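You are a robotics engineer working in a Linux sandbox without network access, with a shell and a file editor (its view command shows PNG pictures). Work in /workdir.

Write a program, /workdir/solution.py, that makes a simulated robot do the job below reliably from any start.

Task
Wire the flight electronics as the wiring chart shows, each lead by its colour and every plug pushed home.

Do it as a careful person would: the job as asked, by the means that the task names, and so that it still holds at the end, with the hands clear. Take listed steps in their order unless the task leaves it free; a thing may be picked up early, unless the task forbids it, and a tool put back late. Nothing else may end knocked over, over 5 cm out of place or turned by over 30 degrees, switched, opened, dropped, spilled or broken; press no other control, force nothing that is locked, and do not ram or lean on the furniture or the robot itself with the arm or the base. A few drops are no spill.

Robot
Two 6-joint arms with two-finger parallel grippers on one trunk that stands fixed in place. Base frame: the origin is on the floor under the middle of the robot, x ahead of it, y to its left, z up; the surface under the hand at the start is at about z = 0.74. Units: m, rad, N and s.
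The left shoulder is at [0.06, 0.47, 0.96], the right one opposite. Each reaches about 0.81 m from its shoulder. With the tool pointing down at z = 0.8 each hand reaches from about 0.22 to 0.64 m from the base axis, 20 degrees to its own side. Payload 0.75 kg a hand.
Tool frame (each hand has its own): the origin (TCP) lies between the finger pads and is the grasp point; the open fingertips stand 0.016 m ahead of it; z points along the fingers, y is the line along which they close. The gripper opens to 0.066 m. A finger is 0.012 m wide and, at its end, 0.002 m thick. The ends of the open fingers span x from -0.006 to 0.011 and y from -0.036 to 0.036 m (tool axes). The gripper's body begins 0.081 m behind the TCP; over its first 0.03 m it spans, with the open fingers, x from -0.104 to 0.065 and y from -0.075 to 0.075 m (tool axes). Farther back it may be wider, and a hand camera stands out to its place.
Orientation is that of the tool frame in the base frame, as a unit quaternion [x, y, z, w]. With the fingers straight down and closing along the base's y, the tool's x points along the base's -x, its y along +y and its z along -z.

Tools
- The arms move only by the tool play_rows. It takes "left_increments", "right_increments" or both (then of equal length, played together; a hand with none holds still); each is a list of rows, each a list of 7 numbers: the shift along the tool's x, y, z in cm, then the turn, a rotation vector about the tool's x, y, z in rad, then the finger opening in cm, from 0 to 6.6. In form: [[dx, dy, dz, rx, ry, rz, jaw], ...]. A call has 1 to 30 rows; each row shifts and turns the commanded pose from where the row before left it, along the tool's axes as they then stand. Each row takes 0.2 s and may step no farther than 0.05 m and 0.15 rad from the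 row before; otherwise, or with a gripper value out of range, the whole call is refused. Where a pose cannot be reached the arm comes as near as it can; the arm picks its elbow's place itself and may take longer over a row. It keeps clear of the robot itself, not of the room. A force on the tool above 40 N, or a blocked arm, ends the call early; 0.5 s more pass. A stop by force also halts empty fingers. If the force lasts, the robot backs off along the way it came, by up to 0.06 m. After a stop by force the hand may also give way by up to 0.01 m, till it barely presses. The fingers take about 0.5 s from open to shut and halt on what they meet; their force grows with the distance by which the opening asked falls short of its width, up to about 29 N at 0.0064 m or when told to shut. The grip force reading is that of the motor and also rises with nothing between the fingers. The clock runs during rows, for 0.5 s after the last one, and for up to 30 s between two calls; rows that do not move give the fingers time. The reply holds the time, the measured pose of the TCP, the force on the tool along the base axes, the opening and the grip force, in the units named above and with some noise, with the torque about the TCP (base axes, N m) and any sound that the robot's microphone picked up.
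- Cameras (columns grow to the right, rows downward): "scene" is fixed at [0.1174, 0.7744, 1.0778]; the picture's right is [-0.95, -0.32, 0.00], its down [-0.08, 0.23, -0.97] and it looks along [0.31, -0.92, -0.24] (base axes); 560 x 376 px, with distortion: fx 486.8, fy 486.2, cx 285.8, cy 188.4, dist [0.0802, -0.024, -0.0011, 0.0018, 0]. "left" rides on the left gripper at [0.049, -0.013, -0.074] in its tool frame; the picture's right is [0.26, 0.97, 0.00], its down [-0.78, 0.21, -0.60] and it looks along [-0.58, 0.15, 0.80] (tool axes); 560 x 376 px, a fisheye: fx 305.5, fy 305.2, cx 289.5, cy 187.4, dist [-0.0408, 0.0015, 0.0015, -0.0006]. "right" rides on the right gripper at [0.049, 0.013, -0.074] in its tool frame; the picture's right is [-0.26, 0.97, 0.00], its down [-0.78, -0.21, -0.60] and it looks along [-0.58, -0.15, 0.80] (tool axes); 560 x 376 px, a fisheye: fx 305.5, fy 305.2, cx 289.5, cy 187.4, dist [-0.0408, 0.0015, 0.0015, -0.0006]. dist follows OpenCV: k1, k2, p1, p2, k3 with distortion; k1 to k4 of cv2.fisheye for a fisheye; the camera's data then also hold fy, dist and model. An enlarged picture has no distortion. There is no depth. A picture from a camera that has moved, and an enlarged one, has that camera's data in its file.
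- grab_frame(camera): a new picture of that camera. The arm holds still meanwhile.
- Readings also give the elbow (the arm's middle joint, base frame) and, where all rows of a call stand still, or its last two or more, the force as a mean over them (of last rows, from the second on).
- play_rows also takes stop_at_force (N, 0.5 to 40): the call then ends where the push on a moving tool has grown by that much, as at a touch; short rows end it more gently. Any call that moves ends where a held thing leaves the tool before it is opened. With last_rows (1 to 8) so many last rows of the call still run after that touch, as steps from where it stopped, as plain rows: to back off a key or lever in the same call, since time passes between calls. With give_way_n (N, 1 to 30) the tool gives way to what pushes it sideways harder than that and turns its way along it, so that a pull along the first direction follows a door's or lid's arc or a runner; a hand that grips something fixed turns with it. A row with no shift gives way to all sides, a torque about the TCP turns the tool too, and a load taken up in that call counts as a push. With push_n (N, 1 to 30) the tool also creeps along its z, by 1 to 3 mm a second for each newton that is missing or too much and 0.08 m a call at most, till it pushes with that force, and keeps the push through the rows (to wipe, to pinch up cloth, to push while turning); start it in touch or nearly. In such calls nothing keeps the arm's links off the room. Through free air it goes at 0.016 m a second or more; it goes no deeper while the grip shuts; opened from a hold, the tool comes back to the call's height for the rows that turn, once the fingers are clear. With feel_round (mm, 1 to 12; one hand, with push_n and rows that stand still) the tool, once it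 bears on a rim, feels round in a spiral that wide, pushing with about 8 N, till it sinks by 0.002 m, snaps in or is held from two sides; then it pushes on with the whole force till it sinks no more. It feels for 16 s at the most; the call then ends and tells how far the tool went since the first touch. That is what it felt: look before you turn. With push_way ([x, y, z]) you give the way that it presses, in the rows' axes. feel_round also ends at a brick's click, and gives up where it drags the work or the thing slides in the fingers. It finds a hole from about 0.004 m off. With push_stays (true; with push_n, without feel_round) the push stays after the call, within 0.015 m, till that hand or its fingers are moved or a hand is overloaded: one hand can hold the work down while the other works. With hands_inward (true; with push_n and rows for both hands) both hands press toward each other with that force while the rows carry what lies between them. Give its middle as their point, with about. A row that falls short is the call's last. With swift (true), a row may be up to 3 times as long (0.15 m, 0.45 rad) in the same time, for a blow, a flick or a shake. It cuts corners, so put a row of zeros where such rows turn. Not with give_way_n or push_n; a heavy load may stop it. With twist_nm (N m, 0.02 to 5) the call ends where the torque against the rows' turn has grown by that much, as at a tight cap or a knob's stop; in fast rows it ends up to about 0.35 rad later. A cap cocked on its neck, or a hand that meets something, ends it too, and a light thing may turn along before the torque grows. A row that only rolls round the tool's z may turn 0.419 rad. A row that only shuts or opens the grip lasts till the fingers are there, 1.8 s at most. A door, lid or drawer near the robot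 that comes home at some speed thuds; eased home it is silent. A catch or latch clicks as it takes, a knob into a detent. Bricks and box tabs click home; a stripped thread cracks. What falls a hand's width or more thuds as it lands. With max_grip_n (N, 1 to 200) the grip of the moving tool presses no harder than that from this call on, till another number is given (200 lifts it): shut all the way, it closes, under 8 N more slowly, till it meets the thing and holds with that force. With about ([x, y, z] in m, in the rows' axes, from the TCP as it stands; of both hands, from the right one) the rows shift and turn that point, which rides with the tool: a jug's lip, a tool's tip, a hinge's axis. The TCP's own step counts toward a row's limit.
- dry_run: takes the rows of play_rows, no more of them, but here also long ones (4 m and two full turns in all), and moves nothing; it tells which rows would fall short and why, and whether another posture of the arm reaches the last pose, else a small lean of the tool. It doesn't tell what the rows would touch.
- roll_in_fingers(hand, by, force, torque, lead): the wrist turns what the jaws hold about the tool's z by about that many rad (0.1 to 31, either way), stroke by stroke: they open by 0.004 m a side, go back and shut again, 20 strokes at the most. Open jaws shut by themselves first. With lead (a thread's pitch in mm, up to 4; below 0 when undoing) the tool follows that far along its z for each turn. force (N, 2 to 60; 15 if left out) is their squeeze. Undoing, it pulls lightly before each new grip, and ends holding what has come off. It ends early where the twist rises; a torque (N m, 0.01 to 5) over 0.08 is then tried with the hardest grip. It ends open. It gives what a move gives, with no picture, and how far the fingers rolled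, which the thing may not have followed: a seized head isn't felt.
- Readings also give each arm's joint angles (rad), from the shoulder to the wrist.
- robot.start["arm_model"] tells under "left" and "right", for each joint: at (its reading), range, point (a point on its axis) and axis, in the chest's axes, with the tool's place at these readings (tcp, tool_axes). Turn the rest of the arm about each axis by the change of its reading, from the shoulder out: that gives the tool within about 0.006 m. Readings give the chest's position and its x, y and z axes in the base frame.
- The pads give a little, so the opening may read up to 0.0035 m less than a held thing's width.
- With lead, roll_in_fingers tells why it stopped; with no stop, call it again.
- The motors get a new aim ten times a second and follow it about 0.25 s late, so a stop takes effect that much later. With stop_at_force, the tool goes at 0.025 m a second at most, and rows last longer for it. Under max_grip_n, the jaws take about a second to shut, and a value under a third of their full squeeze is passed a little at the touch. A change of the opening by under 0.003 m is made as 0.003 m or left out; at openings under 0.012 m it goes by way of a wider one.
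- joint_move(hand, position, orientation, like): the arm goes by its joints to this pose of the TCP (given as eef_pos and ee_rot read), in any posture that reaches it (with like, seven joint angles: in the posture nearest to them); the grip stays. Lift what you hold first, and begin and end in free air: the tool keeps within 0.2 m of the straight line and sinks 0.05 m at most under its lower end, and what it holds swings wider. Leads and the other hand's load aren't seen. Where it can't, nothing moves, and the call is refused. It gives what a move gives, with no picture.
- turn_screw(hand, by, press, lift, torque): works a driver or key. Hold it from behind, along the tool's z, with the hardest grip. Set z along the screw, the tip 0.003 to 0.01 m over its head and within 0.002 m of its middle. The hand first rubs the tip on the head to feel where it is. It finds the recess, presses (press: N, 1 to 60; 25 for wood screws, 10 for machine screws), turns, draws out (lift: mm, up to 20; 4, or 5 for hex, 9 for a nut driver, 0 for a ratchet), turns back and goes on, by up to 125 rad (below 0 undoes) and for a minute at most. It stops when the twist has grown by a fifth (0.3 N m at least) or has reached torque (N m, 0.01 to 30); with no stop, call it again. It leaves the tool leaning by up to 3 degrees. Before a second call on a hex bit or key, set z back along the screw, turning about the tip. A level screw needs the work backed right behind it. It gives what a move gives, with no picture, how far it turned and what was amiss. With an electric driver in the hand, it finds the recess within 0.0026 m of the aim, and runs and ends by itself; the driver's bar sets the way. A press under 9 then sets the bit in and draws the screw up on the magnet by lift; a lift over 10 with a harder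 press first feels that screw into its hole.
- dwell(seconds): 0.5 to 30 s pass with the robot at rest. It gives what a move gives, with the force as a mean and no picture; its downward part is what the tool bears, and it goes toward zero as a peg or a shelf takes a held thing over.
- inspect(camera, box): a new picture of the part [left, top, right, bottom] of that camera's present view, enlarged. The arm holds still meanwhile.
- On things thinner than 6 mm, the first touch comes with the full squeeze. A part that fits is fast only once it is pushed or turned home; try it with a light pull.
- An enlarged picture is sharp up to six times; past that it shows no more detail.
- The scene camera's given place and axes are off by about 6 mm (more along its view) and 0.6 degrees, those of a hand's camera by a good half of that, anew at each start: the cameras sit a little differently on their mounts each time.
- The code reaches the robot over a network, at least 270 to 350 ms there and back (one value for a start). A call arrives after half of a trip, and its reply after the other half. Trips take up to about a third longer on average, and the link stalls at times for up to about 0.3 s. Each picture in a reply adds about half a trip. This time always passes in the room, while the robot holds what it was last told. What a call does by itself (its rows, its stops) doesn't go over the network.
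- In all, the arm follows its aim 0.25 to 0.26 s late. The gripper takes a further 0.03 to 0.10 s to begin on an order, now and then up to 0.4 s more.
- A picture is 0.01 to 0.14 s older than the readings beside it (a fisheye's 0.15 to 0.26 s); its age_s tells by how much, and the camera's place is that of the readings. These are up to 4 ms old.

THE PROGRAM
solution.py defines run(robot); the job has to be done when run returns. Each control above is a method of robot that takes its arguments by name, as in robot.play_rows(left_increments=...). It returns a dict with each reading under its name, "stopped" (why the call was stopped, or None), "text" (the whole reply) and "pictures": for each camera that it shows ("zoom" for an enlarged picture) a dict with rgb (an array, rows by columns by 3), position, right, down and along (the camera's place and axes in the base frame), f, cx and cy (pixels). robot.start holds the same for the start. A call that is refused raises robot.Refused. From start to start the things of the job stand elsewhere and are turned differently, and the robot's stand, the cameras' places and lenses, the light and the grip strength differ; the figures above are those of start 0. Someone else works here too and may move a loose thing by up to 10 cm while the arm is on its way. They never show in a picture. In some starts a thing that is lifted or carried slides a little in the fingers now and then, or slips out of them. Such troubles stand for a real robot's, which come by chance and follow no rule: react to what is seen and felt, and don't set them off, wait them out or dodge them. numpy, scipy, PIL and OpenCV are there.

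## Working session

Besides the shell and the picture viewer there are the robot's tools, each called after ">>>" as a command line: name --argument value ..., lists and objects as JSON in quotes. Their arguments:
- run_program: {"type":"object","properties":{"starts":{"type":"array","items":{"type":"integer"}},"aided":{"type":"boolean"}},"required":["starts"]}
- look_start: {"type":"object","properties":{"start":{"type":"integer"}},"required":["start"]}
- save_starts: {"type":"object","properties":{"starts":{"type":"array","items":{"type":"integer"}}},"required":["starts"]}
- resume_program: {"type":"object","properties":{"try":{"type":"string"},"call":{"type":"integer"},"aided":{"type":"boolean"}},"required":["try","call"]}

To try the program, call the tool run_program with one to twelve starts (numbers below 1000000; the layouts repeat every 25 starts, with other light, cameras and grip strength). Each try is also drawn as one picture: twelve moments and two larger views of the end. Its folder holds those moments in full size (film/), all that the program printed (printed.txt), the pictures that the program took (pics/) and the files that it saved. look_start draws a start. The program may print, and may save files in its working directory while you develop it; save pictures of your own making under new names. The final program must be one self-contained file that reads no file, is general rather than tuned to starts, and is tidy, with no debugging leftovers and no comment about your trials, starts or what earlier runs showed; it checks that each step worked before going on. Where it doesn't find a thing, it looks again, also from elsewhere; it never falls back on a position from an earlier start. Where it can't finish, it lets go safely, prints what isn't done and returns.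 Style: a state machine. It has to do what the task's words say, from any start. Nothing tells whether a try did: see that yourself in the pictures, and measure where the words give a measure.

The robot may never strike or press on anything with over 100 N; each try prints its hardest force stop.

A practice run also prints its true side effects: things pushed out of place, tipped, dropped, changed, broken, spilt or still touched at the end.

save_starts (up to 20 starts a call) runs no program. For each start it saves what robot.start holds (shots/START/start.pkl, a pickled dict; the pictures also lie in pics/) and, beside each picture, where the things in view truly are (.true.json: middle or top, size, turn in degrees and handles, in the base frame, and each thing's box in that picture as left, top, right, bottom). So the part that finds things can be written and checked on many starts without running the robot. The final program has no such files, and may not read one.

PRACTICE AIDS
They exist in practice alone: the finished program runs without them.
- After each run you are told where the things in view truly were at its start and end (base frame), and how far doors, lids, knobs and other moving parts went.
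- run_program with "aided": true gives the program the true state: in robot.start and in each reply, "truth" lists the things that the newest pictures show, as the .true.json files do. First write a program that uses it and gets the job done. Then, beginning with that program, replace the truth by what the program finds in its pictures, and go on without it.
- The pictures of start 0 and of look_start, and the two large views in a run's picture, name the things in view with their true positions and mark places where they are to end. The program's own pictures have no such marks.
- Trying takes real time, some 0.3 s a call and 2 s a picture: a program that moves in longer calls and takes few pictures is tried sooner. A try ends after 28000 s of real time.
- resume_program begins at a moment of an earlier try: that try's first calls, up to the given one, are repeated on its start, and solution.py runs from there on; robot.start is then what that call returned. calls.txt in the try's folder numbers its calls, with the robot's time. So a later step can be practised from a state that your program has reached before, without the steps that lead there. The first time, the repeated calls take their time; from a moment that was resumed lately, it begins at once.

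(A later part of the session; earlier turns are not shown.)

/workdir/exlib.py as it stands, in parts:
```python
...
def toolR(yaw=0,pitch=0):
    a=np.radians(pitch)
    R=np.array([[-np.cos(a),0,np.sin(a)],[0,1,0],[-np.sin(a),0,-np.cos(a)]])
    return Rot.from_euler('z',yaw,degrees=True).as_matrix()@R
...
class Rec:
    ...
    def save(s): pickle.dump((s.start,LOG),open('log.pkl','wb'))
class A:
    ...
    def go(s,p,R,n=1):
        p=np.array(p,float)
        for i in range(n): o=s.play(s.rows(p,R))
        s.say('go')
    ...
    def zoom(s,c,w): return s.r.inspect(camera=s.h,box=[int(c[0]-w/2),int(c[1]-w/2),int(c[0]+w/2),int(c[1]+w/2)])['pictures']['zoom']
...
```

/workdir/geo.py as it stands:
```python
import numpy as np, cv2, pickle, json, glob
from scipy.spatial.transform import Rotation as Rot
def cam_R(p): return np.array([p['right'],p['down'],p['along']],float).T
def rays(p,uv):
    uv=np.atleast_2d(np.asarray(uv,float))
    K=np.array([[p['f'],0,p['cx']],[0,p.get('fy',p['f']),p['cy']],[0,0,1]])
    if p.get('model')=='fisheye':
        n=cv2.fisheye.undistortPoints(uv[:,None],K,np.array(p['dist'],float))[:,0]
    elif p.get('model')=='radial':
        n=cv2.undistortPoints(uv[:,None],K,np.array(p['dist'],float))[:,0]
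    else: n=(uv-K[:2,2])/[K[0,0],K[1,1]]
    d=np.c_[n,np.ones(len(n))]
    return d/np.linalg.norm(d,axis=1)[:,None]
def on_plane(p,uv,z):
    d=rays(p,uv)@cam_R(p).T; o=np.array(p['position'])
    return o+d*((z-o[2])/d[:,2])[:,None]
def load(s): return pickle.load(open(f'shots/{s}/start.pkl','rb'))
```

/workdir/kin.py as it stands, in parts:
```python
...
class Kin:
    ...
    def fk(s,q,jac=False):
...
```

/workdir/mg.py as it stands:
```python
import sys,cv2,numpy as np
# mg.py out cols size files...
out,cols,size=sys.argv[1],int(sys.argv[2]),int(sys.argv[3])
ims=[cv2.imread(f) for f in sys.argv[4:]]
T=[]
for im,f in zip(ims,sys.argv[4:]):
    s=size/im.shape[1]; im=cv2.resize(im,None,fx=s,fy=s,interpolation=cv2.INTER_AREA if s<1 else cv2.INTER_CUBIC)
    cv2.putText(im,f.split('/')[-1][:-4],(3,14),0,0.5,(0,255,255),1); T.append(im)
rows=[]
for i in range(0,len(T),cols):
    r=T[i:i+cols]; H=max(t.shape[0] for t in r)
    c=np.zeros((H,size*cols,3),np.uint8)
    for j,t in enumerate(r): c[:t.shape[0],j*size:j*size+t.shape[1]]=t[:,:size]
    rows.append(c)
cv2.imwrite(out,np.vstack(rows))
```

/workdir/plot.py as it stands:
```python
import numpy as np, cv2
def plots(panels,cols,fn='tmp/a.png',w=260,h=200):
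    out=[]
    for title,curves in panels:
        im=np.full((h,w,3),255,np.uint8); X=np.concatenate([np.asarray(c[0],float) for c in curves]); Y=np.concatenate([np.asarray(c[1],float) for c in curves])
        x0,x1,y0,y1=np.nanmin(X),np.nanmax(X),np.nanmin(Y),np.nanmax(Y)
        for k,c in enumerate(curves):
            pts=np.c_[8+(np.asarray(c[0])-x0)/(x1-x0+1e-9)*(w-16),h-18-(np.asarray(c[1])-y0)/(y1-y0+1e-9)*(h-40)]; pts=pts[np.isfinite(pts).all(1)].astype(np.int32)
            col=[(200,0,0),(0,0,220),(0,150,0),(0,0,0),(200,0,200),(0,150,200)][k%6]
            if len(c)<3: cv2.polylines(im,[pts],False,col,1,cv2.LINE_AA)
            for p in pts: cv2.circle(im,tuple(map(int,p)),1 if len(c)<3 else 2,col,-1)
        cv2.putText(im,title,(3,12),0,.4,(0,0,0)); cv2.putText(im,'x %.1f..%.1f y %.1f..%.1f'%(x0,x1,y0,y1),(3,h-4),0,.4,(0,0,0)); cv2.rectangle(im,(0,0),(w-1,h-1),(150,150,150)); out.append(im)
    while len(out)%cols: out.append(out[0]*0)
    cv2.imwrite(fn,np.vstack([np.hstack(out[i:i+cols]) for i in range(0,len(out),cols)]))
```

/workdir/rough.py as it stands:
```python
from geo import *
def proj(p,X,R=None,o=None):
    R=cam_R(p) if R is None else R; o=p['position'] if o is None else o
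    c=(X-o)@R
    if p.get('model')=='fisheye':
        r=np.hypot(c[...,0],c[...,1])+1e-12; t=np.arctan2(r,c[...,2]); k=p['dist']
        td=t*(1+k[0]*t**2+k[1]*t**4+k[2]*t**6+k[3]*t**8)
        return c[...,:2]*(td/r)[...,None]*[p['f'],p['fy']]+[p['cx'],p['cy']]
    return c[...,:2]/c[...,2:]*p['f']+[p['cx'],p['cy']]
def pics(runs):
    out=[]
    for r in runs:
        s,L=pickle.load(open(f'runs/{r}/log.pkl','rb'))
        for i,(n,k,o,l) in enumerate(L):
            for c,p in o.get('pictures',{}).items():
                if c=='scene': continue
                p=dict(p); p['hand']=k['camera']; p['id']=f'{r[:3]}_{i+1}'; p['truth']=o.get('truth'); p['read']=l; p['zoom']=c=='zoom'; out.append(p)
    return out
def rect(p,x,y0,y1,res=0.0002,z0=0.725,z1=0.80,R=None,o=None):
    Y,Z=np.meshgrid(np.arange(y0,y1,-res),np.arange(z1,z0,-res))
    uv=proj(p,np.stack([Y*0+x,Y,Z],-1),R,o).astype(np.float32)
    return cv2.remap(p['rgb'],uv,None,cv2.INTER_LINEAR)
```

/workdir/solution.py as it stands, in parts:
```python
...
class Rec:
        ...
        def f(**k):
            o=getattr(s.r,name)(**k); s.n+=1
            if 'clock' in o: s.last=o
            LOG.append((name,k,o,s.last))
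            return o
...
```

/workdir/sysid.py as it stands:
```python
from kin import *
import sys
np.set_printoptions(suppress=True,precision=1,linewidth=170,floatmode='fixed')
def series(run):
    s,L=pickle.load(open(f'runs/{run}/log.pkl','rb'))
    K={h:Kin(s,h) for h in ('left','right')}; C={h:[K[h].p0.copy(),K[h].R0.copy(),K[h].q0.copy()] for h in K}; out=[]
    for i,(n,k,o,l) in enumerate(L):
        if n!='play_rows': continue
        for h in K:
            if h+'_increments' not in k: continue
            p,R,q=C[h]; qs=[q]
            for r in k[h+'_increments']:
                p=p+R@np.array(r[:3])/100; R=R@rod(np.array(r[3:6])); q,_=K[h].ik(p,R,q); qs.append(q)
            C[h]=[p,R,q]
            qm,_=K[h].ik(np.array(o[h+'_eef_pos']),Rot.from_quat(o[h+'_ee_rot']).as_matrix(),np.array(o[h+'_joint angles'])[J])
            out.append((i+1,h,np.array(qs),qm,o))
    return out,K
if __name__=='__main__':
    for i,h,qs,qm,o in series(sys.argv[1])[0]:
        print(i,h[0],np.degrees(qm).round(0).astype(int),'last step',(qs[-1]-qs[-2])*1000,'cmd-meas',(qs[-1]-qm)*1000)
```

```bash
cd /workdir; python3 -c "
from sysid import *; from plot import *
pan=[]
for h in ('left','right'):
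    E=[];T=[]
    for run in ('008_start0','007_start0'):
      S,K=series(run)
      for i,hh,qs,qm,o in S:
        if hh!=h: continue
        Jm=K[h].fk(qm,True)[2]; E.append((qm-qs[-1])*1000); T.append(Jm.T@np.r_[o[h+'_contact_force'],o[h+'_torque']])
    E=np.array(E);T=np.array(T)
    for j in range(6):
        a=np.polyfit(E[:,j],T[:,j],1); print(h,j+1,'kp %.0f off %.2f r %.2f'%(a[0]*1000,a[1],np.corrcoef(E[:,j],T[:,j])[0,1]))
        pan.append((f'{h} j{j+1} tau vs err',[(E[:,j],T[:,j],1)]))
plots(pan,6)
"
```

```text
left 1 kp 219 off -0.02 r 0.63
left 2 kp 44 off 0.10 r 0.56
left 3 kp 297 off 0.30 r 0.84
left 4 kp -12 off 0.14 r -0.35
left 5 kp -46 off -0.06 r -0.15
left 6 kp 4 off 0.03 r 0.29
right 1 kp 222 off -0.02 r 0.55
right 2 kp 55 off -0.03 r 0.69
right 3 kp 257 off 1.46 r 0.85
right 4 kp -5 off 0.11 r -0.21
right 5 kp 147 off -0.44 r 0.45
right 6 kp -4 off -0.01 r -0.54
```

View /workdir/tmp/a.png

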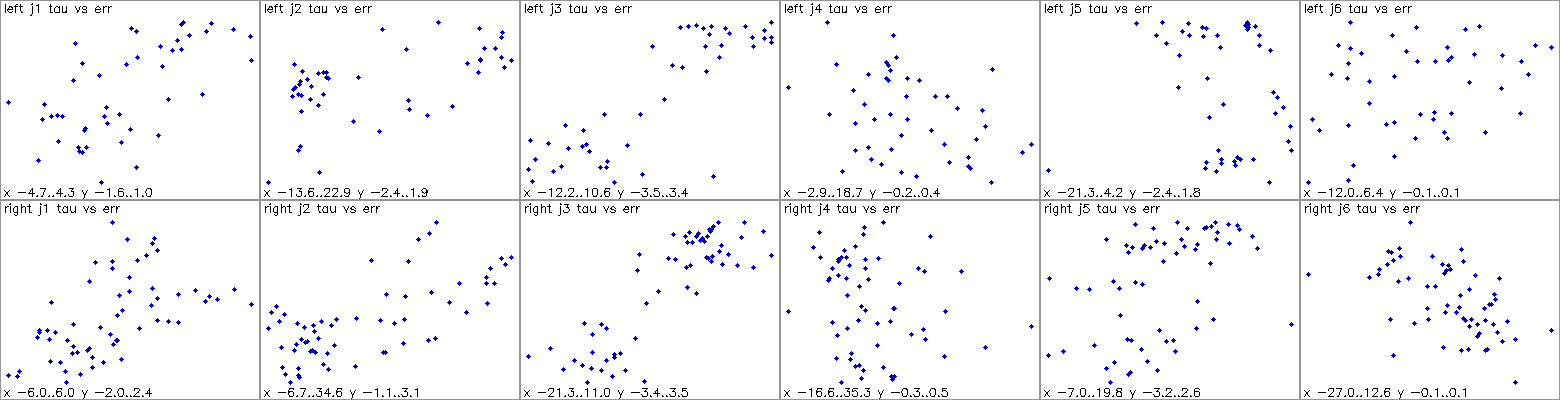

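```bash
cd /workdir
mkdir -p src; cat > mkwords.py <<'E'
import pickle, numpy as np, cv2, textwrap
W=pickle.load(open('words.pkl','rb'))
# socket centres (a,b) relative to the crop's port centre
C={('range',0):(-.26,.83),('pos',0):(-.17,.73),('fc',0):(-.29,.56),('fc',1):(-.6,.52),('fc',2):(-.89,.41),('fc',3):(-1.15,.29),('pm',0):(.72,.36),('pm',1):(-1.39,.25),('radio',0):(1.88,.27),('radio',1):(.78,.19),('radio',2):(-.33,.06),('cam',0):(-.23,-.21)}
U={'DATA':[('range',0),('pos',0)],'RANGE':[('fc',0)],'GPS':[('fc',1)],'POWER':[('fc',2),('radio',0)],'LINK':[('fc',3),('radio',1)],'5 V':[('pm',0)],'12 V':[('pm',1)],'VIDEO':[('radio',2),('cam',0)]}
out=[]; vis=[]
for word,ks in U.items():
    acc=0
    for k in ks:
        a,b=C[k]; u,v=np.meshgrid(-19+(np.arange(1520)+.5)*.025,26-(np.arange(560)+.5)*.025)  # u to the right
        v2=v+u*(-0.0021)
        acc=acc+cv2.remap(W[k].astype(np.float32),((21-(a-u))/.05-.5).astype(np.float32),((28-(b+v2))/.05-.5).astype(np.float32),cv2.INTER_CUBIC)/len(ks)
    m=(acc>0.52).astype(np.uint8); m[:25]=0
    cs,hi=cv2.findContours(m,cv2.RETR_CCOMP,cv2.CHAIN_APPROX_NONE); polys=[]
    for c in cs:
        if cv2.contourArea(c)<500: continue
        c=c[:,0].astype(float); c=np.roll(c,-np.argmin(c[:,0]+c[:,1]),0)
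        ap=cv2.approxPolyDP(c.astype(np.float32)[:,None],5.0,True)[:,0]
        idx=sorted({int(np.argmin(np.linalg.norm(c-p,axis=1))) for p in ap})
        # move each side onto the least-squares line of its stretch of contour
        L=[]
        for i,j in zip(idx,idx[1:]+[idx[0]+len(c)]):
            n=j-i; t=min(8,n//4); s=c[np.arange(i+t,j-t+1)%len(c)]; mu=s.mean(0); d=np.linalg.svd(s-mu)[2][0]; L.append((mu,np.array([-d[1],d[0]])))
        pts=[]
        for q,i in enumerate(idx):
            (m0,n0),(m1,n1)=L[q-1],L[q]; Aa=np.vstack([n0,n1,.05*np.eye(2)]); pts.append(np.linalg.lstsq(Aa,np.r_[n0@m0,n1@m1,.05*c[i]],rcond=None)[0])
        pts=np.array(pts); pts=np.round(np.c_[-19+(pts[:,0]+.5)*.025,26-(pts[:,1]+.5)*.025-19]*10).astype(int)
        polys.append(pts)
    polys.sort(key=lambda p:p[:,0].min())
    out.append((word,' | '.join(' '.join('%d,%d'%tuple(p) for p in P) for P in polys)))
    im=cv2.cvtColor((np.clip(acc,0,1)*160).astype(np.uint8),cv2.COLOR_GRAY2BGR)
    for P in polys: cv2.polylines(im,[np.c_[(P[:,0]/10+19)/.025,(7-P[:,1]/10)/.025].astype(np.int32)],True,(0,255,0),4)
    vis.append(cv2.resize(im,None,fx=.2,fy=.2,interpolation=cv2.INTER_AREA))
    print(word,sum(map(len,polys)),[int(np.sign(cv2.contourArea(P.astype(np.float32),True))) for P in polys])
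with open('src/b_words.py','w') as f:
    f.write('# Outlines of the printed port names, in 0.1 mm about the middle of the word (right, up).\nWORDS = {\n')
    for w,s in out:
        lines=textwrap.wrap(s,88); f.write(f'    "{w}": (\n'+'\n'.join(f'        "{l} "' for l in lines)+'),\n')
    f.write('}\n\n')
cv2.imwrite('tmp/a.png',np.vstack([np.hstack(vis[:4]),np.hstack(vis[4:])]))
E
python3 mkwords.py; wc src/b_words.py
```

```text
DATA 70 [1, -1, 1, -1, 1, 1, -1]
RANGE 114 [1, -1, 1, -1, 1, 1, 1]
GPS 96 [1, 1, -1, 1]
POWER 103 [1, -1, 1, -1, 1, 1, 1, -1]
LINK 41 [1, 1, 1, 1]
5 V 40 [1, 1]
12 V 52 [1, 1, 1]
VIDEO 86 [1, 1, 1, -1, 1, 1, -1]
  67  731 5208 src/b_words.py
```

View /workdir/tmp/a.png

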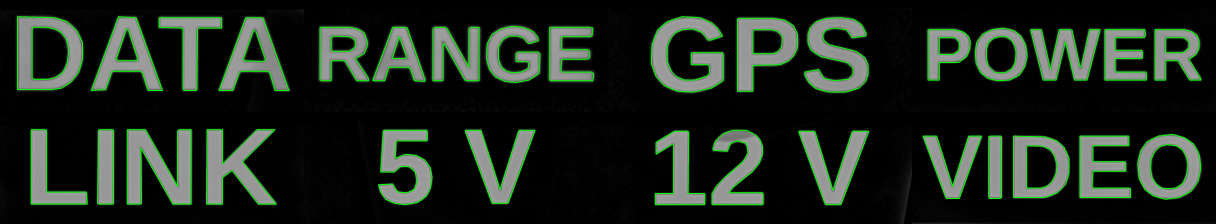

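```bash
cd /workdir; cat > src/a_geom.py <<'E'
import cv2
import numpy as np
from scipy.spatial.transform import Rotation

MM = 0.001
DEG = np.pi / 180
EX, EY, EZ = np.eye(3)


# ---------------------------------------------------------------------------------------------
# Geometry. A pose is a 4 x 4 matrix; a step is (shift, turn) in the outer frame's axes.
# ---------------------------------------------------------------------------------------------

def turn(vector):
    return cv2.Rodrigues(np.asarray(vector, float).reshape(3))[0]


def turn_of(matrix):
    return Rotation.from_matrix(matrix).as_rotvec()


def pose(place=(0, 0, 0), axes=None):
    out = np.eye(4)
    out[:3, 3] = place
    if axes is not None:
        out[:3, :3] = axes
    return out


def inverse(frame):
    return pose(-frame[:3, :3].T @ frame[:3, 3], frame[:3, :3].T)


def apply(frame, points):
    return points @ frame[:3, :3].T + frame[:3, 3]


def stepped(frame, step):
    return pose(frame[:3, 3] + step[:3], turn(step[3:6]) @ frame[:3, :3])


def step_between(first, second):
    return np.r_[second[:3, 3] - first[:3, 3], turn_of(second[:3, :3] @ first[:3, :3].T)]


def square(matrix):
    return Rotation.from_matrix(np.array(matrix, float)).as_matrix()


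def unit(vectors):
    return vectors / (np.linalg.norm(vectors, axis=-1, keepdims=True) + 1e-12)


def heading(direction):
    return np.arctan2(direction[1], direction[0])


def wrapped(angle):
    return (angle + np.pi) % (2 * np.pi) - np.pi


def spread(shift, angle):
    """Covariance of a pose that is good to about this shift and this angle."""
    return np.diag(np.r_[np.broadcast_to(shift, 3), np.broadcast_to(angle, 3)] ** 2)


def sample(image, pixels):
    """Image values at an array of (column, row) places."""
    shape = pixels.shape[:-1]
    grid = pixels.astype(np.float32).reshape(-1, shape[-1], 2)
    return cv2.remap(image, grid, None, cv2.INTER_LINEAR).reshape(shape + image.shape[2:])


def crest(values):
    """Place (between samples) and height of the highest value in each row."""
    rows = np.arange(len(values))
    at = 1 + np.argmax(values[:, 1:-1], axis=1)
    before, top, after = values[rows, at - 1], values[rows, at], values[rows, at + 1]
    bend = np.minimum(before + after - 2 * top, -1e-9)
    is_crest = (top >= before) & (top >= after)
    return at + np.clip((before - after) / (2 * bend), -1, 1), np.where(is_crest, top, 0)


class Picture:
    """A hand camera's picture, plain or enlarged, with the camera's pose as the arm reads it."""

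    def __init__(self, data):
        self.rgb = np.asarray(data["rgb"], np.float32)
        self.grey = np.sqrt(self.rgb.mean(axis=2) + 6)
        self.size = np.array(self.grey.shape[::-1])
        self.focal = np.array([data["f"], data.get("fy", data["f"])], float)
        self.centre = np.array([data["cx"], data["cy"]], float)
        self.fisheye = np.array(data["dist"], float) if data.get("model") == "fisheye" else None
        axes = np.array([data["right"], data["down"], data["along"]], float).T
        self.read = pose(data["position"], square(axes))

    def project(self, points):
        """Pixels of points given in the camera's frame."""
        if self.fisheye is None:
            flat = points[..., :2] / np.maximum(points[..., 2:], 1e-4)
        else:
            radius = np.hypot(points[..., 0], points[..., 1]) + 1e-12
            angle = np.arctan2(radius, points[..., 2])
            bent = angle * np.polyval(np.r_[self.fisheye[::-1], 1], np.minimum(angle, 1.4) ** 2)
            flat = points[..., :2] * (bent / radius)[..., None]
        return flat * self.focal + self.centre

    def rays(self, pixels):
        """Unit directions, in the camera's frame, of these pixels."""
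        flat = (np.asarray(pixels, float) - self.centre) / self.focal
        if self.fisheye is None:
            return unit(np.concatenate([flat, np.ones(flat.shape[:-1] + (1,))], axis=-1))
        bent = np.linalg.norm(flat, axis=-1, keepdims=True) + 1e-12
        angle = bent
        for _ in range(6):
            angle = bent / np.polyval(np.r_[self.fisheye[::-1], 1], angle ** 2)
        return np.concatenate([flat / bent * np.sin(angle), np.cos(angle)], axis=-1)

    def shows(self, pixels, margin=2):
        inside = np.all((pixels > margin) & (pixels < self.size - 1 - margin), axis=-1)
        if self.fisheye is not None:
            inside &= np.linalg.norm((pixels - self.centre) / self.focal, axis=-1) < 0.98
        return inside


def fit_pose(residuals, start, prior, covariance, scale, rounds=3):
    """Robust least squares for a pose. Returns it, its covariance and the residuals' weights."""
    frame, information = start, np.linalg.inv(covariance)
    for _ in range(rounds):
        now = residuals(frame)
        slopes = np.stack([(residuals(stepped(frame, s)) - now) / 1e-6 for s in np.eye(6) * 1e-6], 1)
        weights = 1 / (1 + (now / scale) ** 2) ** 2
        normal = slopes.T @ (slopes * weights[:, None]) + information
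        pull = slopes.T @ (weights * now) + information @ step_between(prior, frame)
        frame = stepped(frame, -np.linalg.solve(normal, pull))
    return frame, np.linalg.inv(normal), weights


E
cat > src/c_bench.py <<'E'
# ---------------------------------------------------------------------------------------------
# The row of units. Bench frame: x into the units' fronts, y to the left, z up from the mat.
# ---------------------------------------------------------------------------------------------

SOCKET_HEIGHT = 30 * MM
LABEL_HEIGHT = 49.15 * MM
SOCKET_FRAME = 0.65 * MM
UNIT_HEIGHT = 60 * MM

# Mouth of each kind of socket: width and height in mm, and whether it is round.
MOUTHS = {"jack": (4.4, 4.4, True), "barrel": (6.5, 6.5, True), "flat": (13.4, 5.6, False),
          "square": (13.1, 9.1, False), "video": (15.2, 5.6, False)}

# Each unit: the colour of its case, and whether its print is lighter than the case.
UNITS = {"RANGE FINDER": ((200, 200, 195), False), "POSITIONING UNIT": ((190, 135, 25), False),
         "FLIGHT COMPUTER": ((40, 44, 55), True), "POWER MODULE": ((150, 35, 40), True),
         "VIDEO RADIO": ((65, 100, 85), True), "SURVEY CAMERA": ((115, 118, 130), True)}


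def outlines(word):
    """The closed outlines of a word in m, each with the ink on its left."""
    return [np.array([point.split(",") for point in part.split()], float) * 0.1 * MM
            for part in WORDS[word].split("|")]


def along_outline(corners, spacing):
    """Points along a closed outline, clear of sharp corners, and the normals to its left."""
    sides = np.roll(corners, -1, axis=0) - corners
    points, normals = [], []
    for corner, side in zip(corners, sides):
        length = np.linalg.norm(side)
        count = max(1, int(length / spacing))
        for share in (np.arange(count) + 0.5) / count:
            points.append(corner + share * side)
            normals.append(np.array([-side[1], side[0]]) / length)
    return np.array(points), np.array(normals)


class Port:
    """A labelled socket. Its edges are points on the front, with normals toward the light side."""

    def __init__(self, owner, word, kind, y):
        self.owner, self.word, self.kind = owner, word, kind
        self.name = f"{owner} {word}"
        self.place = np.array([0, y * MM, SOCKET_HEIGHT])
        width, height, is_round = MOUTHS[kind]
        if is_round:
            angles = np.arange(20) * np.pi / 10
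            mouth = np.c_[np.cos(angles), np.sin(angles)]
        else:
            mouth = np.array([[-1, -1], [1, -1], [1, 1], [-1, 1]])
        rim, inward = along_outline(mouth * [width, height] * MM / 2, 0.7 * MM)
        letters = [along_outline(part, 0.9 * MM) for part in outlines(word)]
        ink = np.vstack([part[0] for part in letters])
        toward_ink = np.vstack([part[1] for part in letters])
        flat = np.vstack([rim + [0, SOCKET_HEIGHT], ink + [0, LABEL_HEIGHT]])
        normals = np.vstack([-inward, toward_ink if UNITS[owner][1] else -toward_ink])
        self.points = np.c_[np.zeros(len(flat)), y * MM - flat[:, 0], flat[:, 1]]
        self.normals = np.c_[np.zeros(len(flat)), -normals[:, 0], normals[:, 1]]
        self.on_socket = np.arange(len(flat)) < len(rim)


PORTS = {port.name: port for port in (
    Port("RANGE FINDER", "DATA", "jack", 237.0),
    Port("POSITIONING UNIT", "DATA", "flat", 146.13),
    Port("FLIGHT COMPUTER", "RANGE", "jack", 63.43),
    Port("FLIGHT COMPUTER", "GPS", "flat", 21.14),
    Port("FLIGHT COMPUTER", "POWER", "barrel", -21.14),
    Port("FLIGHT COMPUTER", "LINK", "square", -63.43),
    Port("POWER MODULE", "5 V", "barrel", -138.77),
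    Port("POWER MODULE", "12 V", "barrel", -182.88),
    Port("VIDEO RADIO", "POWER", "barrel", -258.03),
    Port("VIDEO RADIO", "LINK", "square", -301.13),
    Port("VIDEO RADIO", "VIDEO", "video", -344.24),
    Port("SURVEY CAMERA", "VIDEO", "video", -431.45))}


class Fix:
    """Where a picture was taken from, in the bench frame, and how much of each port it matched."""

    def __init__(self, camera, covariance, labels=None, sockets=None):
        self.camera, self.covariance = camera, covariance
        self.labels, self.sockets = labels or {}, sockets or {}
        self.support = sum(self.labels.values())


def ports_in_view(picture, camera, margin=0.0):
    seen = []
    for port in PORTS.values():
        corners = port.place + [[0, a, b] for a in (-0.012 - margin, 0, 0.012 + margin)
                                for b in (-margin, 0.02 + margin)]
        local = apply(inverse(camera), corners)
        facing = -camera[0, 3] / np.linalg.norm(local.mean(axis=0))
        detail = picture.focal[0] * MM / np.linalg.norm(local.mean(axis=0))
        if picture.shows(picture.project(local)).any() and facing > 0.3 and detail * facing > 0.55:
            seen.append(port)
    return seen


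def port_scores(picture, camera, port, reach, cell):
    """How well the port's edges match at each shift in the plane of the fronts."""
    margin = int(round(reach / cell))
    columns, rows = int(0.040 / cell), int(0.033 / cell)
    left, top = port.place[1] + 0.020, LABEL_HEIGHT + 0.007
    y, z = np.meshgrid(left - (np.arange(columns + 2 * margin) - margin) * cell,
                       top - (np.arange(rows + 2 * margin) - margin) * cell)
    pixels = picture.project(apply(inverse(camera), np.stack([0 * y, y, z], axis=-1)))
    front = cv2.GaussianBlur(sample(picture.grey, pixels), (0, 0), 1.0)
    slopes = np.dstack(np.gradient(front)[::-1]) * picture.shows(pixels, 6)[..., None]
    slopes /= np.sqrt((slopes ** 2).sum(axis=2, keepdims=True) + 0.12 ** 2)
    model = np.zeros((rows, columns, 2), np.float32)
    weights = np.where(port.on_socket, 2.0, 1.0)
    cells = np.round((np.array([top, left]) - port.points[:, [2, 1]]) / cell).astype(int)
    np.add.at(model, tuple(cells.T), -port.normals[:, 1:] * weights[:, None] / weights.sum())
    return cv2.matchTemplate(slopes.astype(np.float32), model, cv2.TM_CCORR)


def roughly_placed(picture, camera, covariance, reach, slack):
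    """Corrects a camera pose by the shift at which the ports in view match best."""
    ports = ports_in_view(picture, camera, reach / 2)
    if not ports:
        return camera, 0.0
    cell = 0.4 * MM if reach < 0.015 else 0.6 * MM
    maps = [port_scores(picture, camera, port, reach, cell) for port in ports]
    give = int(round(slack / cell))
    window = np.ones((2 * give + 1, 2 * give + 1), np.uint8)
    total = sum(np.maximum(cv2.dilate(scores, window), 0) ** 2 for scores in maps)
    row, column = np.unravel_index(np.argmax(total), total.shape)
    near = np.zeros(total.shape, bool)
    near[max(row - give, 0):row + give + 1, max(column - give, 0):column + give + 1] = True
    best = [np.max(scores[near]) for scores in maps]
    points, pixels = [], []
    for port, scores, score in zip(ports, maps, best):
        if score >= max(0.09, 0.55 * max(best)):
            at = np.array(np.unravel_index(np.argmax(np.where(near, scores, -1)), total.shape))
            down, right = (at - total.shape[0] // 2) * cell
            points.append(port.place + [0, 0, 0.012])
            pixels.append(picture.project(apply(inverse(camera), points[-1] - [0, right, down])))
    if not points:
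        return camera, 0.0
    points, pixels = np.array(points), np.array(pixels)
    sigma = 0.4 * MM * picture.focal[0] / np.linalg.norm(points - camera[:3, 3], axis=1)[:, None]

    def residuals(frame):
        return ((picture.project(apply(inverse(frame), points)) - pixels) / sigma).ravel()

    placed = fit_pose(residuals, camera, camera, covariance, 1e3)[0]
    return fit_pose(residuals, placed, camera, covariance, 4.0)[0], float(np.sqrt(total.max()))


def finely_placed(picture, camera, prior, covariance):
    """Fits the camera pose to the edges of the labels and sockets."""
    fix = Fix(prior, covariance)
    for reach in np.array([1.3, 1.0, 0.7, 0.5]) * MM:
        ports = ports_in_view(picture, camera)
        if not ports:
            return fix
        points = np.vstack([port.points for port in ports])
        normals = np.vstack([port.normals for port in ports])
        view = inverse(camera)
        middle = picture.project(apply(view, points))
        ahead = picture.project(apply(view, points + MM * np.cross(EX, normals))) - middle
        across = unit(ahead[:, ::-1] * [1, -1])
        gain = ((picture.project(apply(view, points + MM * normals)) - middle) * across).sum(axis=1)
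        across, gain = across * np.sign(gain)[:, None], np.abs(gain)
        stride = np.maximum(gain * reach / MM, 1.5) / 4
        lines = middle[:, None] + (stride[:, None] * np.arange(-6, 7))[..., None] * across[:, None]
        profiles = sample(picture.grey, lines)
        at, height = crest(profiles[:, 2:] - profiles[:, :-2])
        found = picture.shows(lines).all(axis=1) & (height / stride * np.sqrt(gain) > 0.45)
        if found.sum() < 15:
            return fix
        edges = middle + ((at - 5) * stride)[:, None] * across
        sigma = np.hypot(0.45, 0.1 * gain)

        def residuals(frame):
            offsets = picture.project(apply(inverse(frame), points[found])) - edges[found]
            return (offsets * across[found]).sum(axis=1) / sigma[found]

        camera, fitted, _ = fit_pose(residuals, camera, prior, covariance, 5.0 * reach / MM, 2)
    found[found] = np.abs(residuals(camera)) < 1.6
    hits = np.split(found, np.cumsum([len(port.points) for port in ports])[:-1])
    return Fix(camera, fitted,
               {port.name: hit[~port.on_socket].mean() for port, hit in zip(ports, hits)},
               {port.name: hit[port.on_socket].mean() for port, hit in zip(ports, hits)})


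def locate(picture, prior, covariance, reach=0.008):
    """The camera's pose in the bench frame, from a picture and a guess good to about `reach`."""
    camera, score = roughly_placed(picture, prior, covariance, reach, reach / 4)
    if score == 0:
        return Fix(prior, covariance)
    if reach > 0.005:
        camera = roughly_placed(picture, camera, covariance, 0.004, 0.0025)[0]
    return finely_placed(picture, camera, prior, covariance)


E
cat > build.sh <<'E'
#!/bin/bash
cd /workdir; cat src/[a-y]_*.py > lib.py
E
chmod +x build.sh; ./build.sh
cat > t_loc.py <<'E'
from lib import *
import rough, time, pickle
np.set_printoptions(suppress=True,precision=2,linewidth=170)
boxes,cams,T,obs=pickle.load(open('boot.pkl','rb'))
B=pose([0.5139,-0.01956,0.7773-0.03],turn([0,0,-0.236*DEG]))
P=rough.pics(['006_start0','007_start0']); out=[]
for p in P:
    pic=Picture(p); t=time.time()
    E=np.array([0,0,0,0,-3*DEG,0]) if p['hand']=='right' else np.zeros(6)
    pr=stepped(inverse(B)@pic.read,E)
    f=locate(pic,pr,spread(0.005,2*DEG),0.012); out.append(f)
    if p['zoom']:
        d=step_between(out[-2].camera,f.camera)
        print(p['id'],'%.2f'%(time.time()-t),'sup %.1f %.1f'%(out[-2].support,f.support),d[:3]*1000,d[3:]/DEG,'sig',np.sqrt(np.diag(f.covariance))[[0,2,4]]*[1000,1000,1/DEG], step_between(inverse(B)@pose(cams[p['id']][1],cams[p['id']][0]),f.camera)[[0,1,2,4]]*[1000,1000,1000,1/DEG] if p['id'] in obs else '')
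pickle.dump([(p['id'],f.camera,f.covariance,f.support) for p,f in zip(P,out)],open('loc67.pkl','wb'))
E
python3 t_loc.py | awk 'NR%2==1'
```

```text
006_3 0.02 sup 1.1 1.0 [ 0.44 -0.42 -0.66] [0.26 0.02 0.08] sig [0.33 0.96 0.42] [ 0.82 -0.37  1.87  0.98]
006_9 0.02 sup 2.0 1.0 [ 0.18 -0.48 -0.47] [ 0.12 -0.01 -0.05] sig [0.37 0.25 0.14] [1.35 0.53 0.81 0.62]
006_15 0.02 sup 1.3 0.8 [-2.11 -1.47 -1.26] [ 0.47 -1.13  0.52] sig [0.56 0.29 0.18] 
006_21 0.03 sup 4.3 1.9 [-0.87 -0.6  -1.26] [ 0.22 -0.65  0.18] sig [0.19 0.2  0.11] [ 0.41 -0.16  1.27  0.61]
006_27 0.04 sup 4.3 2.4 [-0.11 -1.32 -0.6 ] [ 0.21 -0.3   0.31] sig [0.1  0.15 0.08] [ 0.46 -0.25  1.14  0.51]
006_33 0.06 sup 4.4 4.5 [-0.61 -0.32 -0.77] [ 0.01 -0.23  0.02] sig [0.28 0.28 0.11] [1.16 0.38 0.94 0.42]
006_40 0.03 sup 5.2 2.1 [ 0.16 -0.07 -0.43] [ 0.06 -0.09  0.04] sig [0.13 0.28 0.13] [0.54 0.18 1.81 0.75]
006_46 0.03 sup 6.6 2.8 [ 0.15 -0.05 -0.19] [ 0.07 -0.22 -0.03] sig [0.11 0.19 0.09] [0.56 0.15 1.72 0.67]
006_52 0.06 sup 6.3 6.2 [-0.19 -0.21  0.16] [ 0.06 -0.03 -0.09] sig [0.26 0.29 0.11] [0.99 0.29 1.43 0.41]
006_58 0.03 sup 4.0 1.9 [0.1  0.18 0.19] [-0.   -0.02 -0.1 ] sig [0.22 0.27 0.14] [0.66 0.28 1.47 0.52]
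006_64 0.03 sup 2.4 1.2 [-0.95 -0.61 -2.23] [-0.14 -0.94  0.37] sig [0.26 0.71 0.32] 
006_70 0.03 sup 4.8 2.3 [-0.72 -0.1  -0.72] [ 0.04 -0.3  -0.03] sig [0.14 0.14 0.07] [0.83 0.23 1.07 0.34]
006_76 0.03 sup 3.2 2.0 [-0.38  0.15 -0.57] [ 0.16 -0.29 -0.24] sig [0.14 0.24 0.11] [1.04 0.15 2.57 0.92]
006_82 0.03 sup 2.3 1.0 [-0.61 -0.33 -1.29] [-0.02 -0.41  0.16] sig [0.21 0.4  0.19] 
006_88 0.03 sup 1.3 1.2 [-0.25 -0.55 -1.05] [ 0.12 -0.43  0.11] sig [0.13 0.29 0.13] 
006_94 0.06 sup 5.7 5.0 [-0.8  -0.1  -0.63] [ 0.19 -0.01 -0.03] sig [0.25 0.27 0.11] [1.6  0.04 2.26 0.64]
007_6 0.03 sup 4.1 2.0 [-0.74  0.61 -0.44] [ 0.14 -0.09 -0.27] sig [0.26 0.31 0.14] [0.51 0.37 1.49 0.46]
007_12 0.04 sup 2.8 2.5 [-0.57 -0.12 -0.89] [ 0.02 -0.29 -0.01] sig [0.11 0.26 0.11] [ 0.83 -0.2   2.94  0.99]
007_18 0.04 sup 4.1 2.7 [-0.26 -0.35  0.11] [0.11 0.01 0.05] sig [0.12 0.12 0.05] [ 0.8  -0.16  1.45  0.42]
007_24 0.03 sup 1.8 1.8 [-0.51 -0.34 -0.25] [ 0.11 -0.21 -0.02] sig [0.19 0.16 0.08] [1.2  0.6  2.15 0.69]
007_30 0.02 sup 1.0 1.0 [-0.78 -2.5  -1.81] [-0.87 -0.41  1.3 ] sig [0.43 0.47 0.22] [ 0.49 -0.88  2.17  0.58]
007_36 0.02 sup 2.6 1.0 [-0.01 -0.22  0.08] [ 0.13 -0.21 -0.38] sig [0.38 0.2  0.11] [ 0.44 -0.71  1.57  0.33]
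007_42 0.05 sup 3.9 2.2 [-0.21 -0.41 -0.63] [ 0.01 -0.11  0.04] sig [0.24 0.32 0.13] [ 1.37 -0.07  2.3   0.71]
007_48 0.03 sup 2.4 1.8 [-0.2   0.51 -0.84] [ 0.08 -0.35 -0.12] sig [0.17 0.51 0.19] [0.21 0.78 1.46 0.42]
007_55 0.02 sup 2.5 1.2 [ 0.13 -0.22  0.84] [-0.01  0.26  0.  ] sig [0.48 0.83 0.32] [1.76 0.94 3.14 1.24]
```

```bash
cd /workdir
cat exlib.py > solution.py; cat >> solution.py <<'E'
def run(robot):
    r=Rec(robot)
    L=A(r,'left'); R=A(r,'right')
    def view(arm,c,yaw,pitch,dist=0.135):
        sg=1 if arm.h=='left' else -1
        Rt=toolR(yaw,pitch); c=np.array(list(c)+[0.746])
        loc=np.array([0.049,-0.013*sg,-0.074])+dist*np.array([-0.196,0.047*sg,0.978])
        arm.go(c-Rt@loc,Rt,1)
        p=arm.pic()
        w=150
        q=project(p,c)[0]+([0,0] if sg>0 else [-4,-14])
        q=np.clip(q,[w/2,w/2],[560-w/2,376-w/2]); arm.zoom(q,w)
        w=300
        q=project(p,[0.513,c[1]+0.07*np.tan(np.radians(yaw))*0.6,0.78])[0]
        q=np.clip(q,[w/2,w/2],[560-w/2,376-w/2]); arm.zoom(q,w)
    for arm,c,y0,side in ((L,(0.466,0.221),15,-45),(L,(0.448,0.123),3,-55),(R,(0.414,-0.016),18,70),(R,(0.419,-0.157),7,60),(R,(0.433,-0.279),18,65),(R,(0.401,-0.378),11,60)):
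        view(arm,c,y0,12 if abs(c[1])>0.1 else 20)
        view(arm,c,side,25 if abs(c[1])>0.2 else 35)
        view(arm,c,y0-25,22)
        if c[1]==0.123: arm.go([0.35,0.3,0.95],toolR(0,10))
    r.save()
E
```

```text
(no output)
```

>>> run_program --starts '[0]' --aided true

```text
start 0: the program ran to its end; ended at 75 s after 73 calls; force stops 0; side effects: none; picture: runs/009_start0/film.png
truly, at the start (base frame, m): green lead middle [0.327, 0.09, 0.742]; green plug middle [0.448, 0.123, 0.745], turned -87.0 degrees; green plug middle [0.451, 0.067, 0.745], turned -87.0 degrees; blue lead middle [0.343, 0.218, 0.742]; blue plug middle [0.452, 0.275, 0.745], turned -75.0 degrees; blue plug middle [0.466, 0.221, 0.745], turned -75.0 degrees; red lead middle [0.303, -0.2, 0.742]; red plug middle [0.419, -0.157, 0.746], turned -83.0 degrees; red plug middle [0.426, -0.213, 0.746], turned -83.0 degrees; yellow lead middle [0.306, -0.08, 0.742]; yellow plug middle [0.414, -0.016, 0.746], turned -72.0 degrees; yellow plug middle [0.431, -0.069, 0.746], turned -72.0 degrees; orange lead middle [0.288, -0.428, 0.742]; orange plug middle [0.401, -0.378, 0.746], turned -79.0 degrees; orange plug middle [0.412, -0.433, 0.746], turned -79.0 degrees; white lead middle [0.325, -0.344, 0.742]
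truly, at the end (base frame, m): green lead middle [0.327, 0.09, 0.742]; green plug middle [0.448, 0.123, 0.745], turned -87.0 degrees; green plug middle [0.451, 0.067, 0.745], turned -87.0 degrees; blue lead middle [0.343, 0.218, 0.742]; blue plug middle [0.452, 0.275, 0.745], turned -75.0 degrees; blue plug middle [0.466, 0.221, 0.745], turned -75.0 degrees; red lead middle [0.303, -0.2, 0.742]; red plug middle [0.419, -0.157, 0.746], turned -83.0 degrees; red plug middle [0.426, -0.213, 0.746], turned -83.0 degrees; yellow lead middle [0.306, -0.08, 0.742]; yellow plug middle [0.414, -0.016, 0.746], turned -72.0 degrees; yellow plug middle [0.431, -0.069, 0.746], turned -72.0 degrees; orange lead middle [0.288, -0.428, 0.742]; orange plug middle [0.401, -0.378, 0.746], turned -79.0 degrees; orange plug middle [0.412, -0.433, 0.746], turned -79.0 degrees; white lead middle [0.325, -0.344, 0.742]
1 go left [472.1 227.8 810.2] [ -0.6 -11.6  15.1] F [-3.5, 1.2, 3.8] w 0.0661 0.2 t 3.1 
5 go left [467.3 227.3 798. ] [ -0.1 -23.9 -45.2] F [9.4, -5.0, -4.7] w 0.0661 0.1 t 7.2 
9 go left [463.6 232.1 807.3] [  0.  -21.8  -9.8] F [-2.1, 2.2, -5.4] w 0.0661 0.1 t 10.6 
13 go left [459.8 128.9 817.7] [ -0.5 -13.2   2.9] F [-8.4, 9.2, 2.0] w 0.0661 0.0 t 13.7 
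17 go left [446.5 137.9 797.6] [ -0.3 -34.2 -55. ] F [8.0, -6.3, -7.0] w 0.0661 0.0 t 17.8 
21 go left [449.4 131.3 816.6] [ -0.5 -22.8 -21.5] F [-7.8, 7.8, 1.4] w 0.0661 0.0 t 21.3 
25 go left [354.6 296.6 949.2] [ -0.1 -10.2  -0.1] F [8.7, -5.7, 0.2] w 0.0661 0.0 t 25.3 
26 go right [415.8 -27.1 808.4] [ -0.4 -19.3  17.9] F [-6.7, -10.1, 3.0] w 0.0661 0.1 t 28.7 
30 go right [416.9 -28.  796.7] [ -0.5 -34.4  70.4] F [7.0, 7.9, -5.7] w 0.0661 0.0 t 32.6 
34 go right [412. -24. 817.] [  0.8 -22.3  -6.8] F [-7.5, -12.7, 2.0] w 0.0661 0.1 t 37.2 
38 go right [ 429.1 -162.5  797.8] [ -0.6 -11.3   6.3] F [9.5, 9.2, -4.7] w 0.0661 0.1 t 40.5 
42 go right [ 417.3 -171.6  808.8] [  0.1 -35.6  60.7] F [7.2, 5.3, -7.6] w 0.0661 0.1 t 44.7 
46 go right [ 416.1 -164.3  815.6] [  0.7 -22.4 -18.1] F [-6.4, -8.5, 2.2] w 0.0661 0.1 t 49.5 
50 go right [ 444.4 -279.9  800. ] [  0.3 -11.4  17.5] F [9.0, 4.6, -6.7] w 0.0661 0.0 t 53.1 
54 go right [ 437.5 -284.4  810.3] [ -0.2 -25.1  65.1] F [8.1, 2.8, -5.4] w 0.0661 0.1 t 56.9 
58 go right [ 429.1 -287.1  813.2] [  0.4 -22.1  -6.9] F [-6.8, -3.8, 1.3] w 0.0661 0.0 t 61.6 
62 go right [ 414.  -380.6  803.3] [  0.1 -11.6  10.7] F [7.4, 3.1, -6.1] w 0.0661 0.1 t 64.7 
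66 go right [ 405.5 -384.4  812.4] [ -0.8 -25.3  60.2] F [3.8, 0.9, -2.0] w 0.0661 0.0 t 68.5 
70 go right [ 394.9 -386.4  808. ] [  0.1 -21.8 -14.1] F [-7.9, -4.4, 1.8] w 0.0661 0.1 t 73.0
```

```bash
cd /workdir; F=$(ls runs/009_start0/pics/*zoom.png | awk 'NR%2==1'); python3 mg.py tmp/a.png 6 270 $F
```

```text
(no output)
```

View /workdir/tmp/a.png

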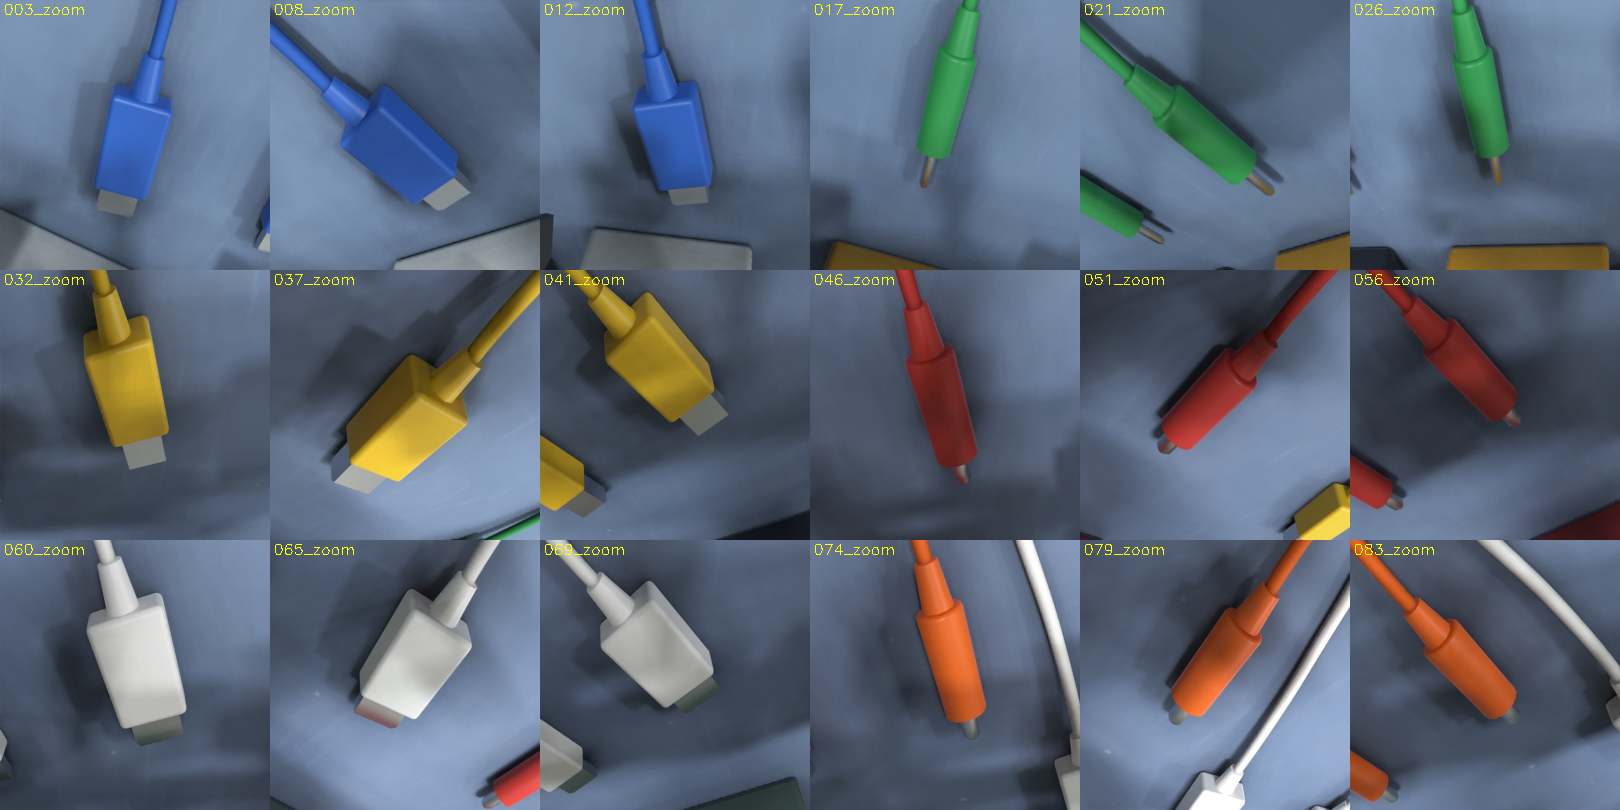

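```bash
cd /workdir; cat > t_col.py <<'E'
from lib import *
import pickle, json
from plot import plots
np.set_printoptions(suppress=True,precision=2,linewidth=170)
im=np.full((700,900,3),255,np.uint8); im2=im.copy(); tabs=[]
for s in range(25):
    st=pickle.load(open(f'shots/{s}/start.pkl','rb'))
    for h in ('left','right'):
        pic=Picture(st['pictures'][h]); X,Y=np.meshgrid(np.arange(.3,.5,.001),np.arange(-.5,.3,.001))
        px=pic.project(apply(inverse(pic.read),np.stack([X,Y,X*0+.742],-1))); c=sample(pic.rgb,px); ok=pic.shows(px)&(c.mean(-1)>55)
        c=c[ok]; t=np.median(c,0); tabs.append(t)
        c=c[::3]; l=np.log(c+8)-np.log(t+8); u=l[:,0]-l[:,1]; v=l[:,2]-l[:,1]; b=l.mean(1)
        k=(np.hypot(u,v)>0.12)
        xx=np.clip((u[k]+1.2)*280,0,899).astype(int); yy=np.clip((0.9-v[k])*250,0,699).astype(int)
        im[yy,xx]=np.clip(c[k][:,::-1]*0.85,0,255)
tabs=np.array(tabs); print(tabs.min(0),tabs.max(0),np.median(tabs,0)); l=np.log(tabs+8); print('u',np.percentile(l[:,0]-l[:,1],[0,50,100]),'v',np.percentile(l[:,2]-l[:,1],[0,50,100]))
for u in np.arange(-1,2.1,.5): cv2.line(im,(int((u+1.2)*280),0),(int((u+1.2)*280),699),(200,200,200)); cv2.putText(im,'%.1f'%u,(int((u+1.2)*280),12),0,.4,(0,0,0))
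for v in np.arange(-1.5,1,.5): cv2.line(im,(0,int((.9-v)*250)),(899,int((.9-v)*250)),(200,200,200)); cv2.putText(im,'%.1f'%v,(0,int((.9-v)*250)),0,.4,(0,0,0))
cv2.imwrite('tmp/a.png',im)
E
python3 t_col.py
```

```text
[101.5  111.62 124.1 ] [187.69 211.25 250.05] [141.49 156.22 179.47]
u [-0.18 -0.1   0.04] v [0.04 0.14 0.21]
```

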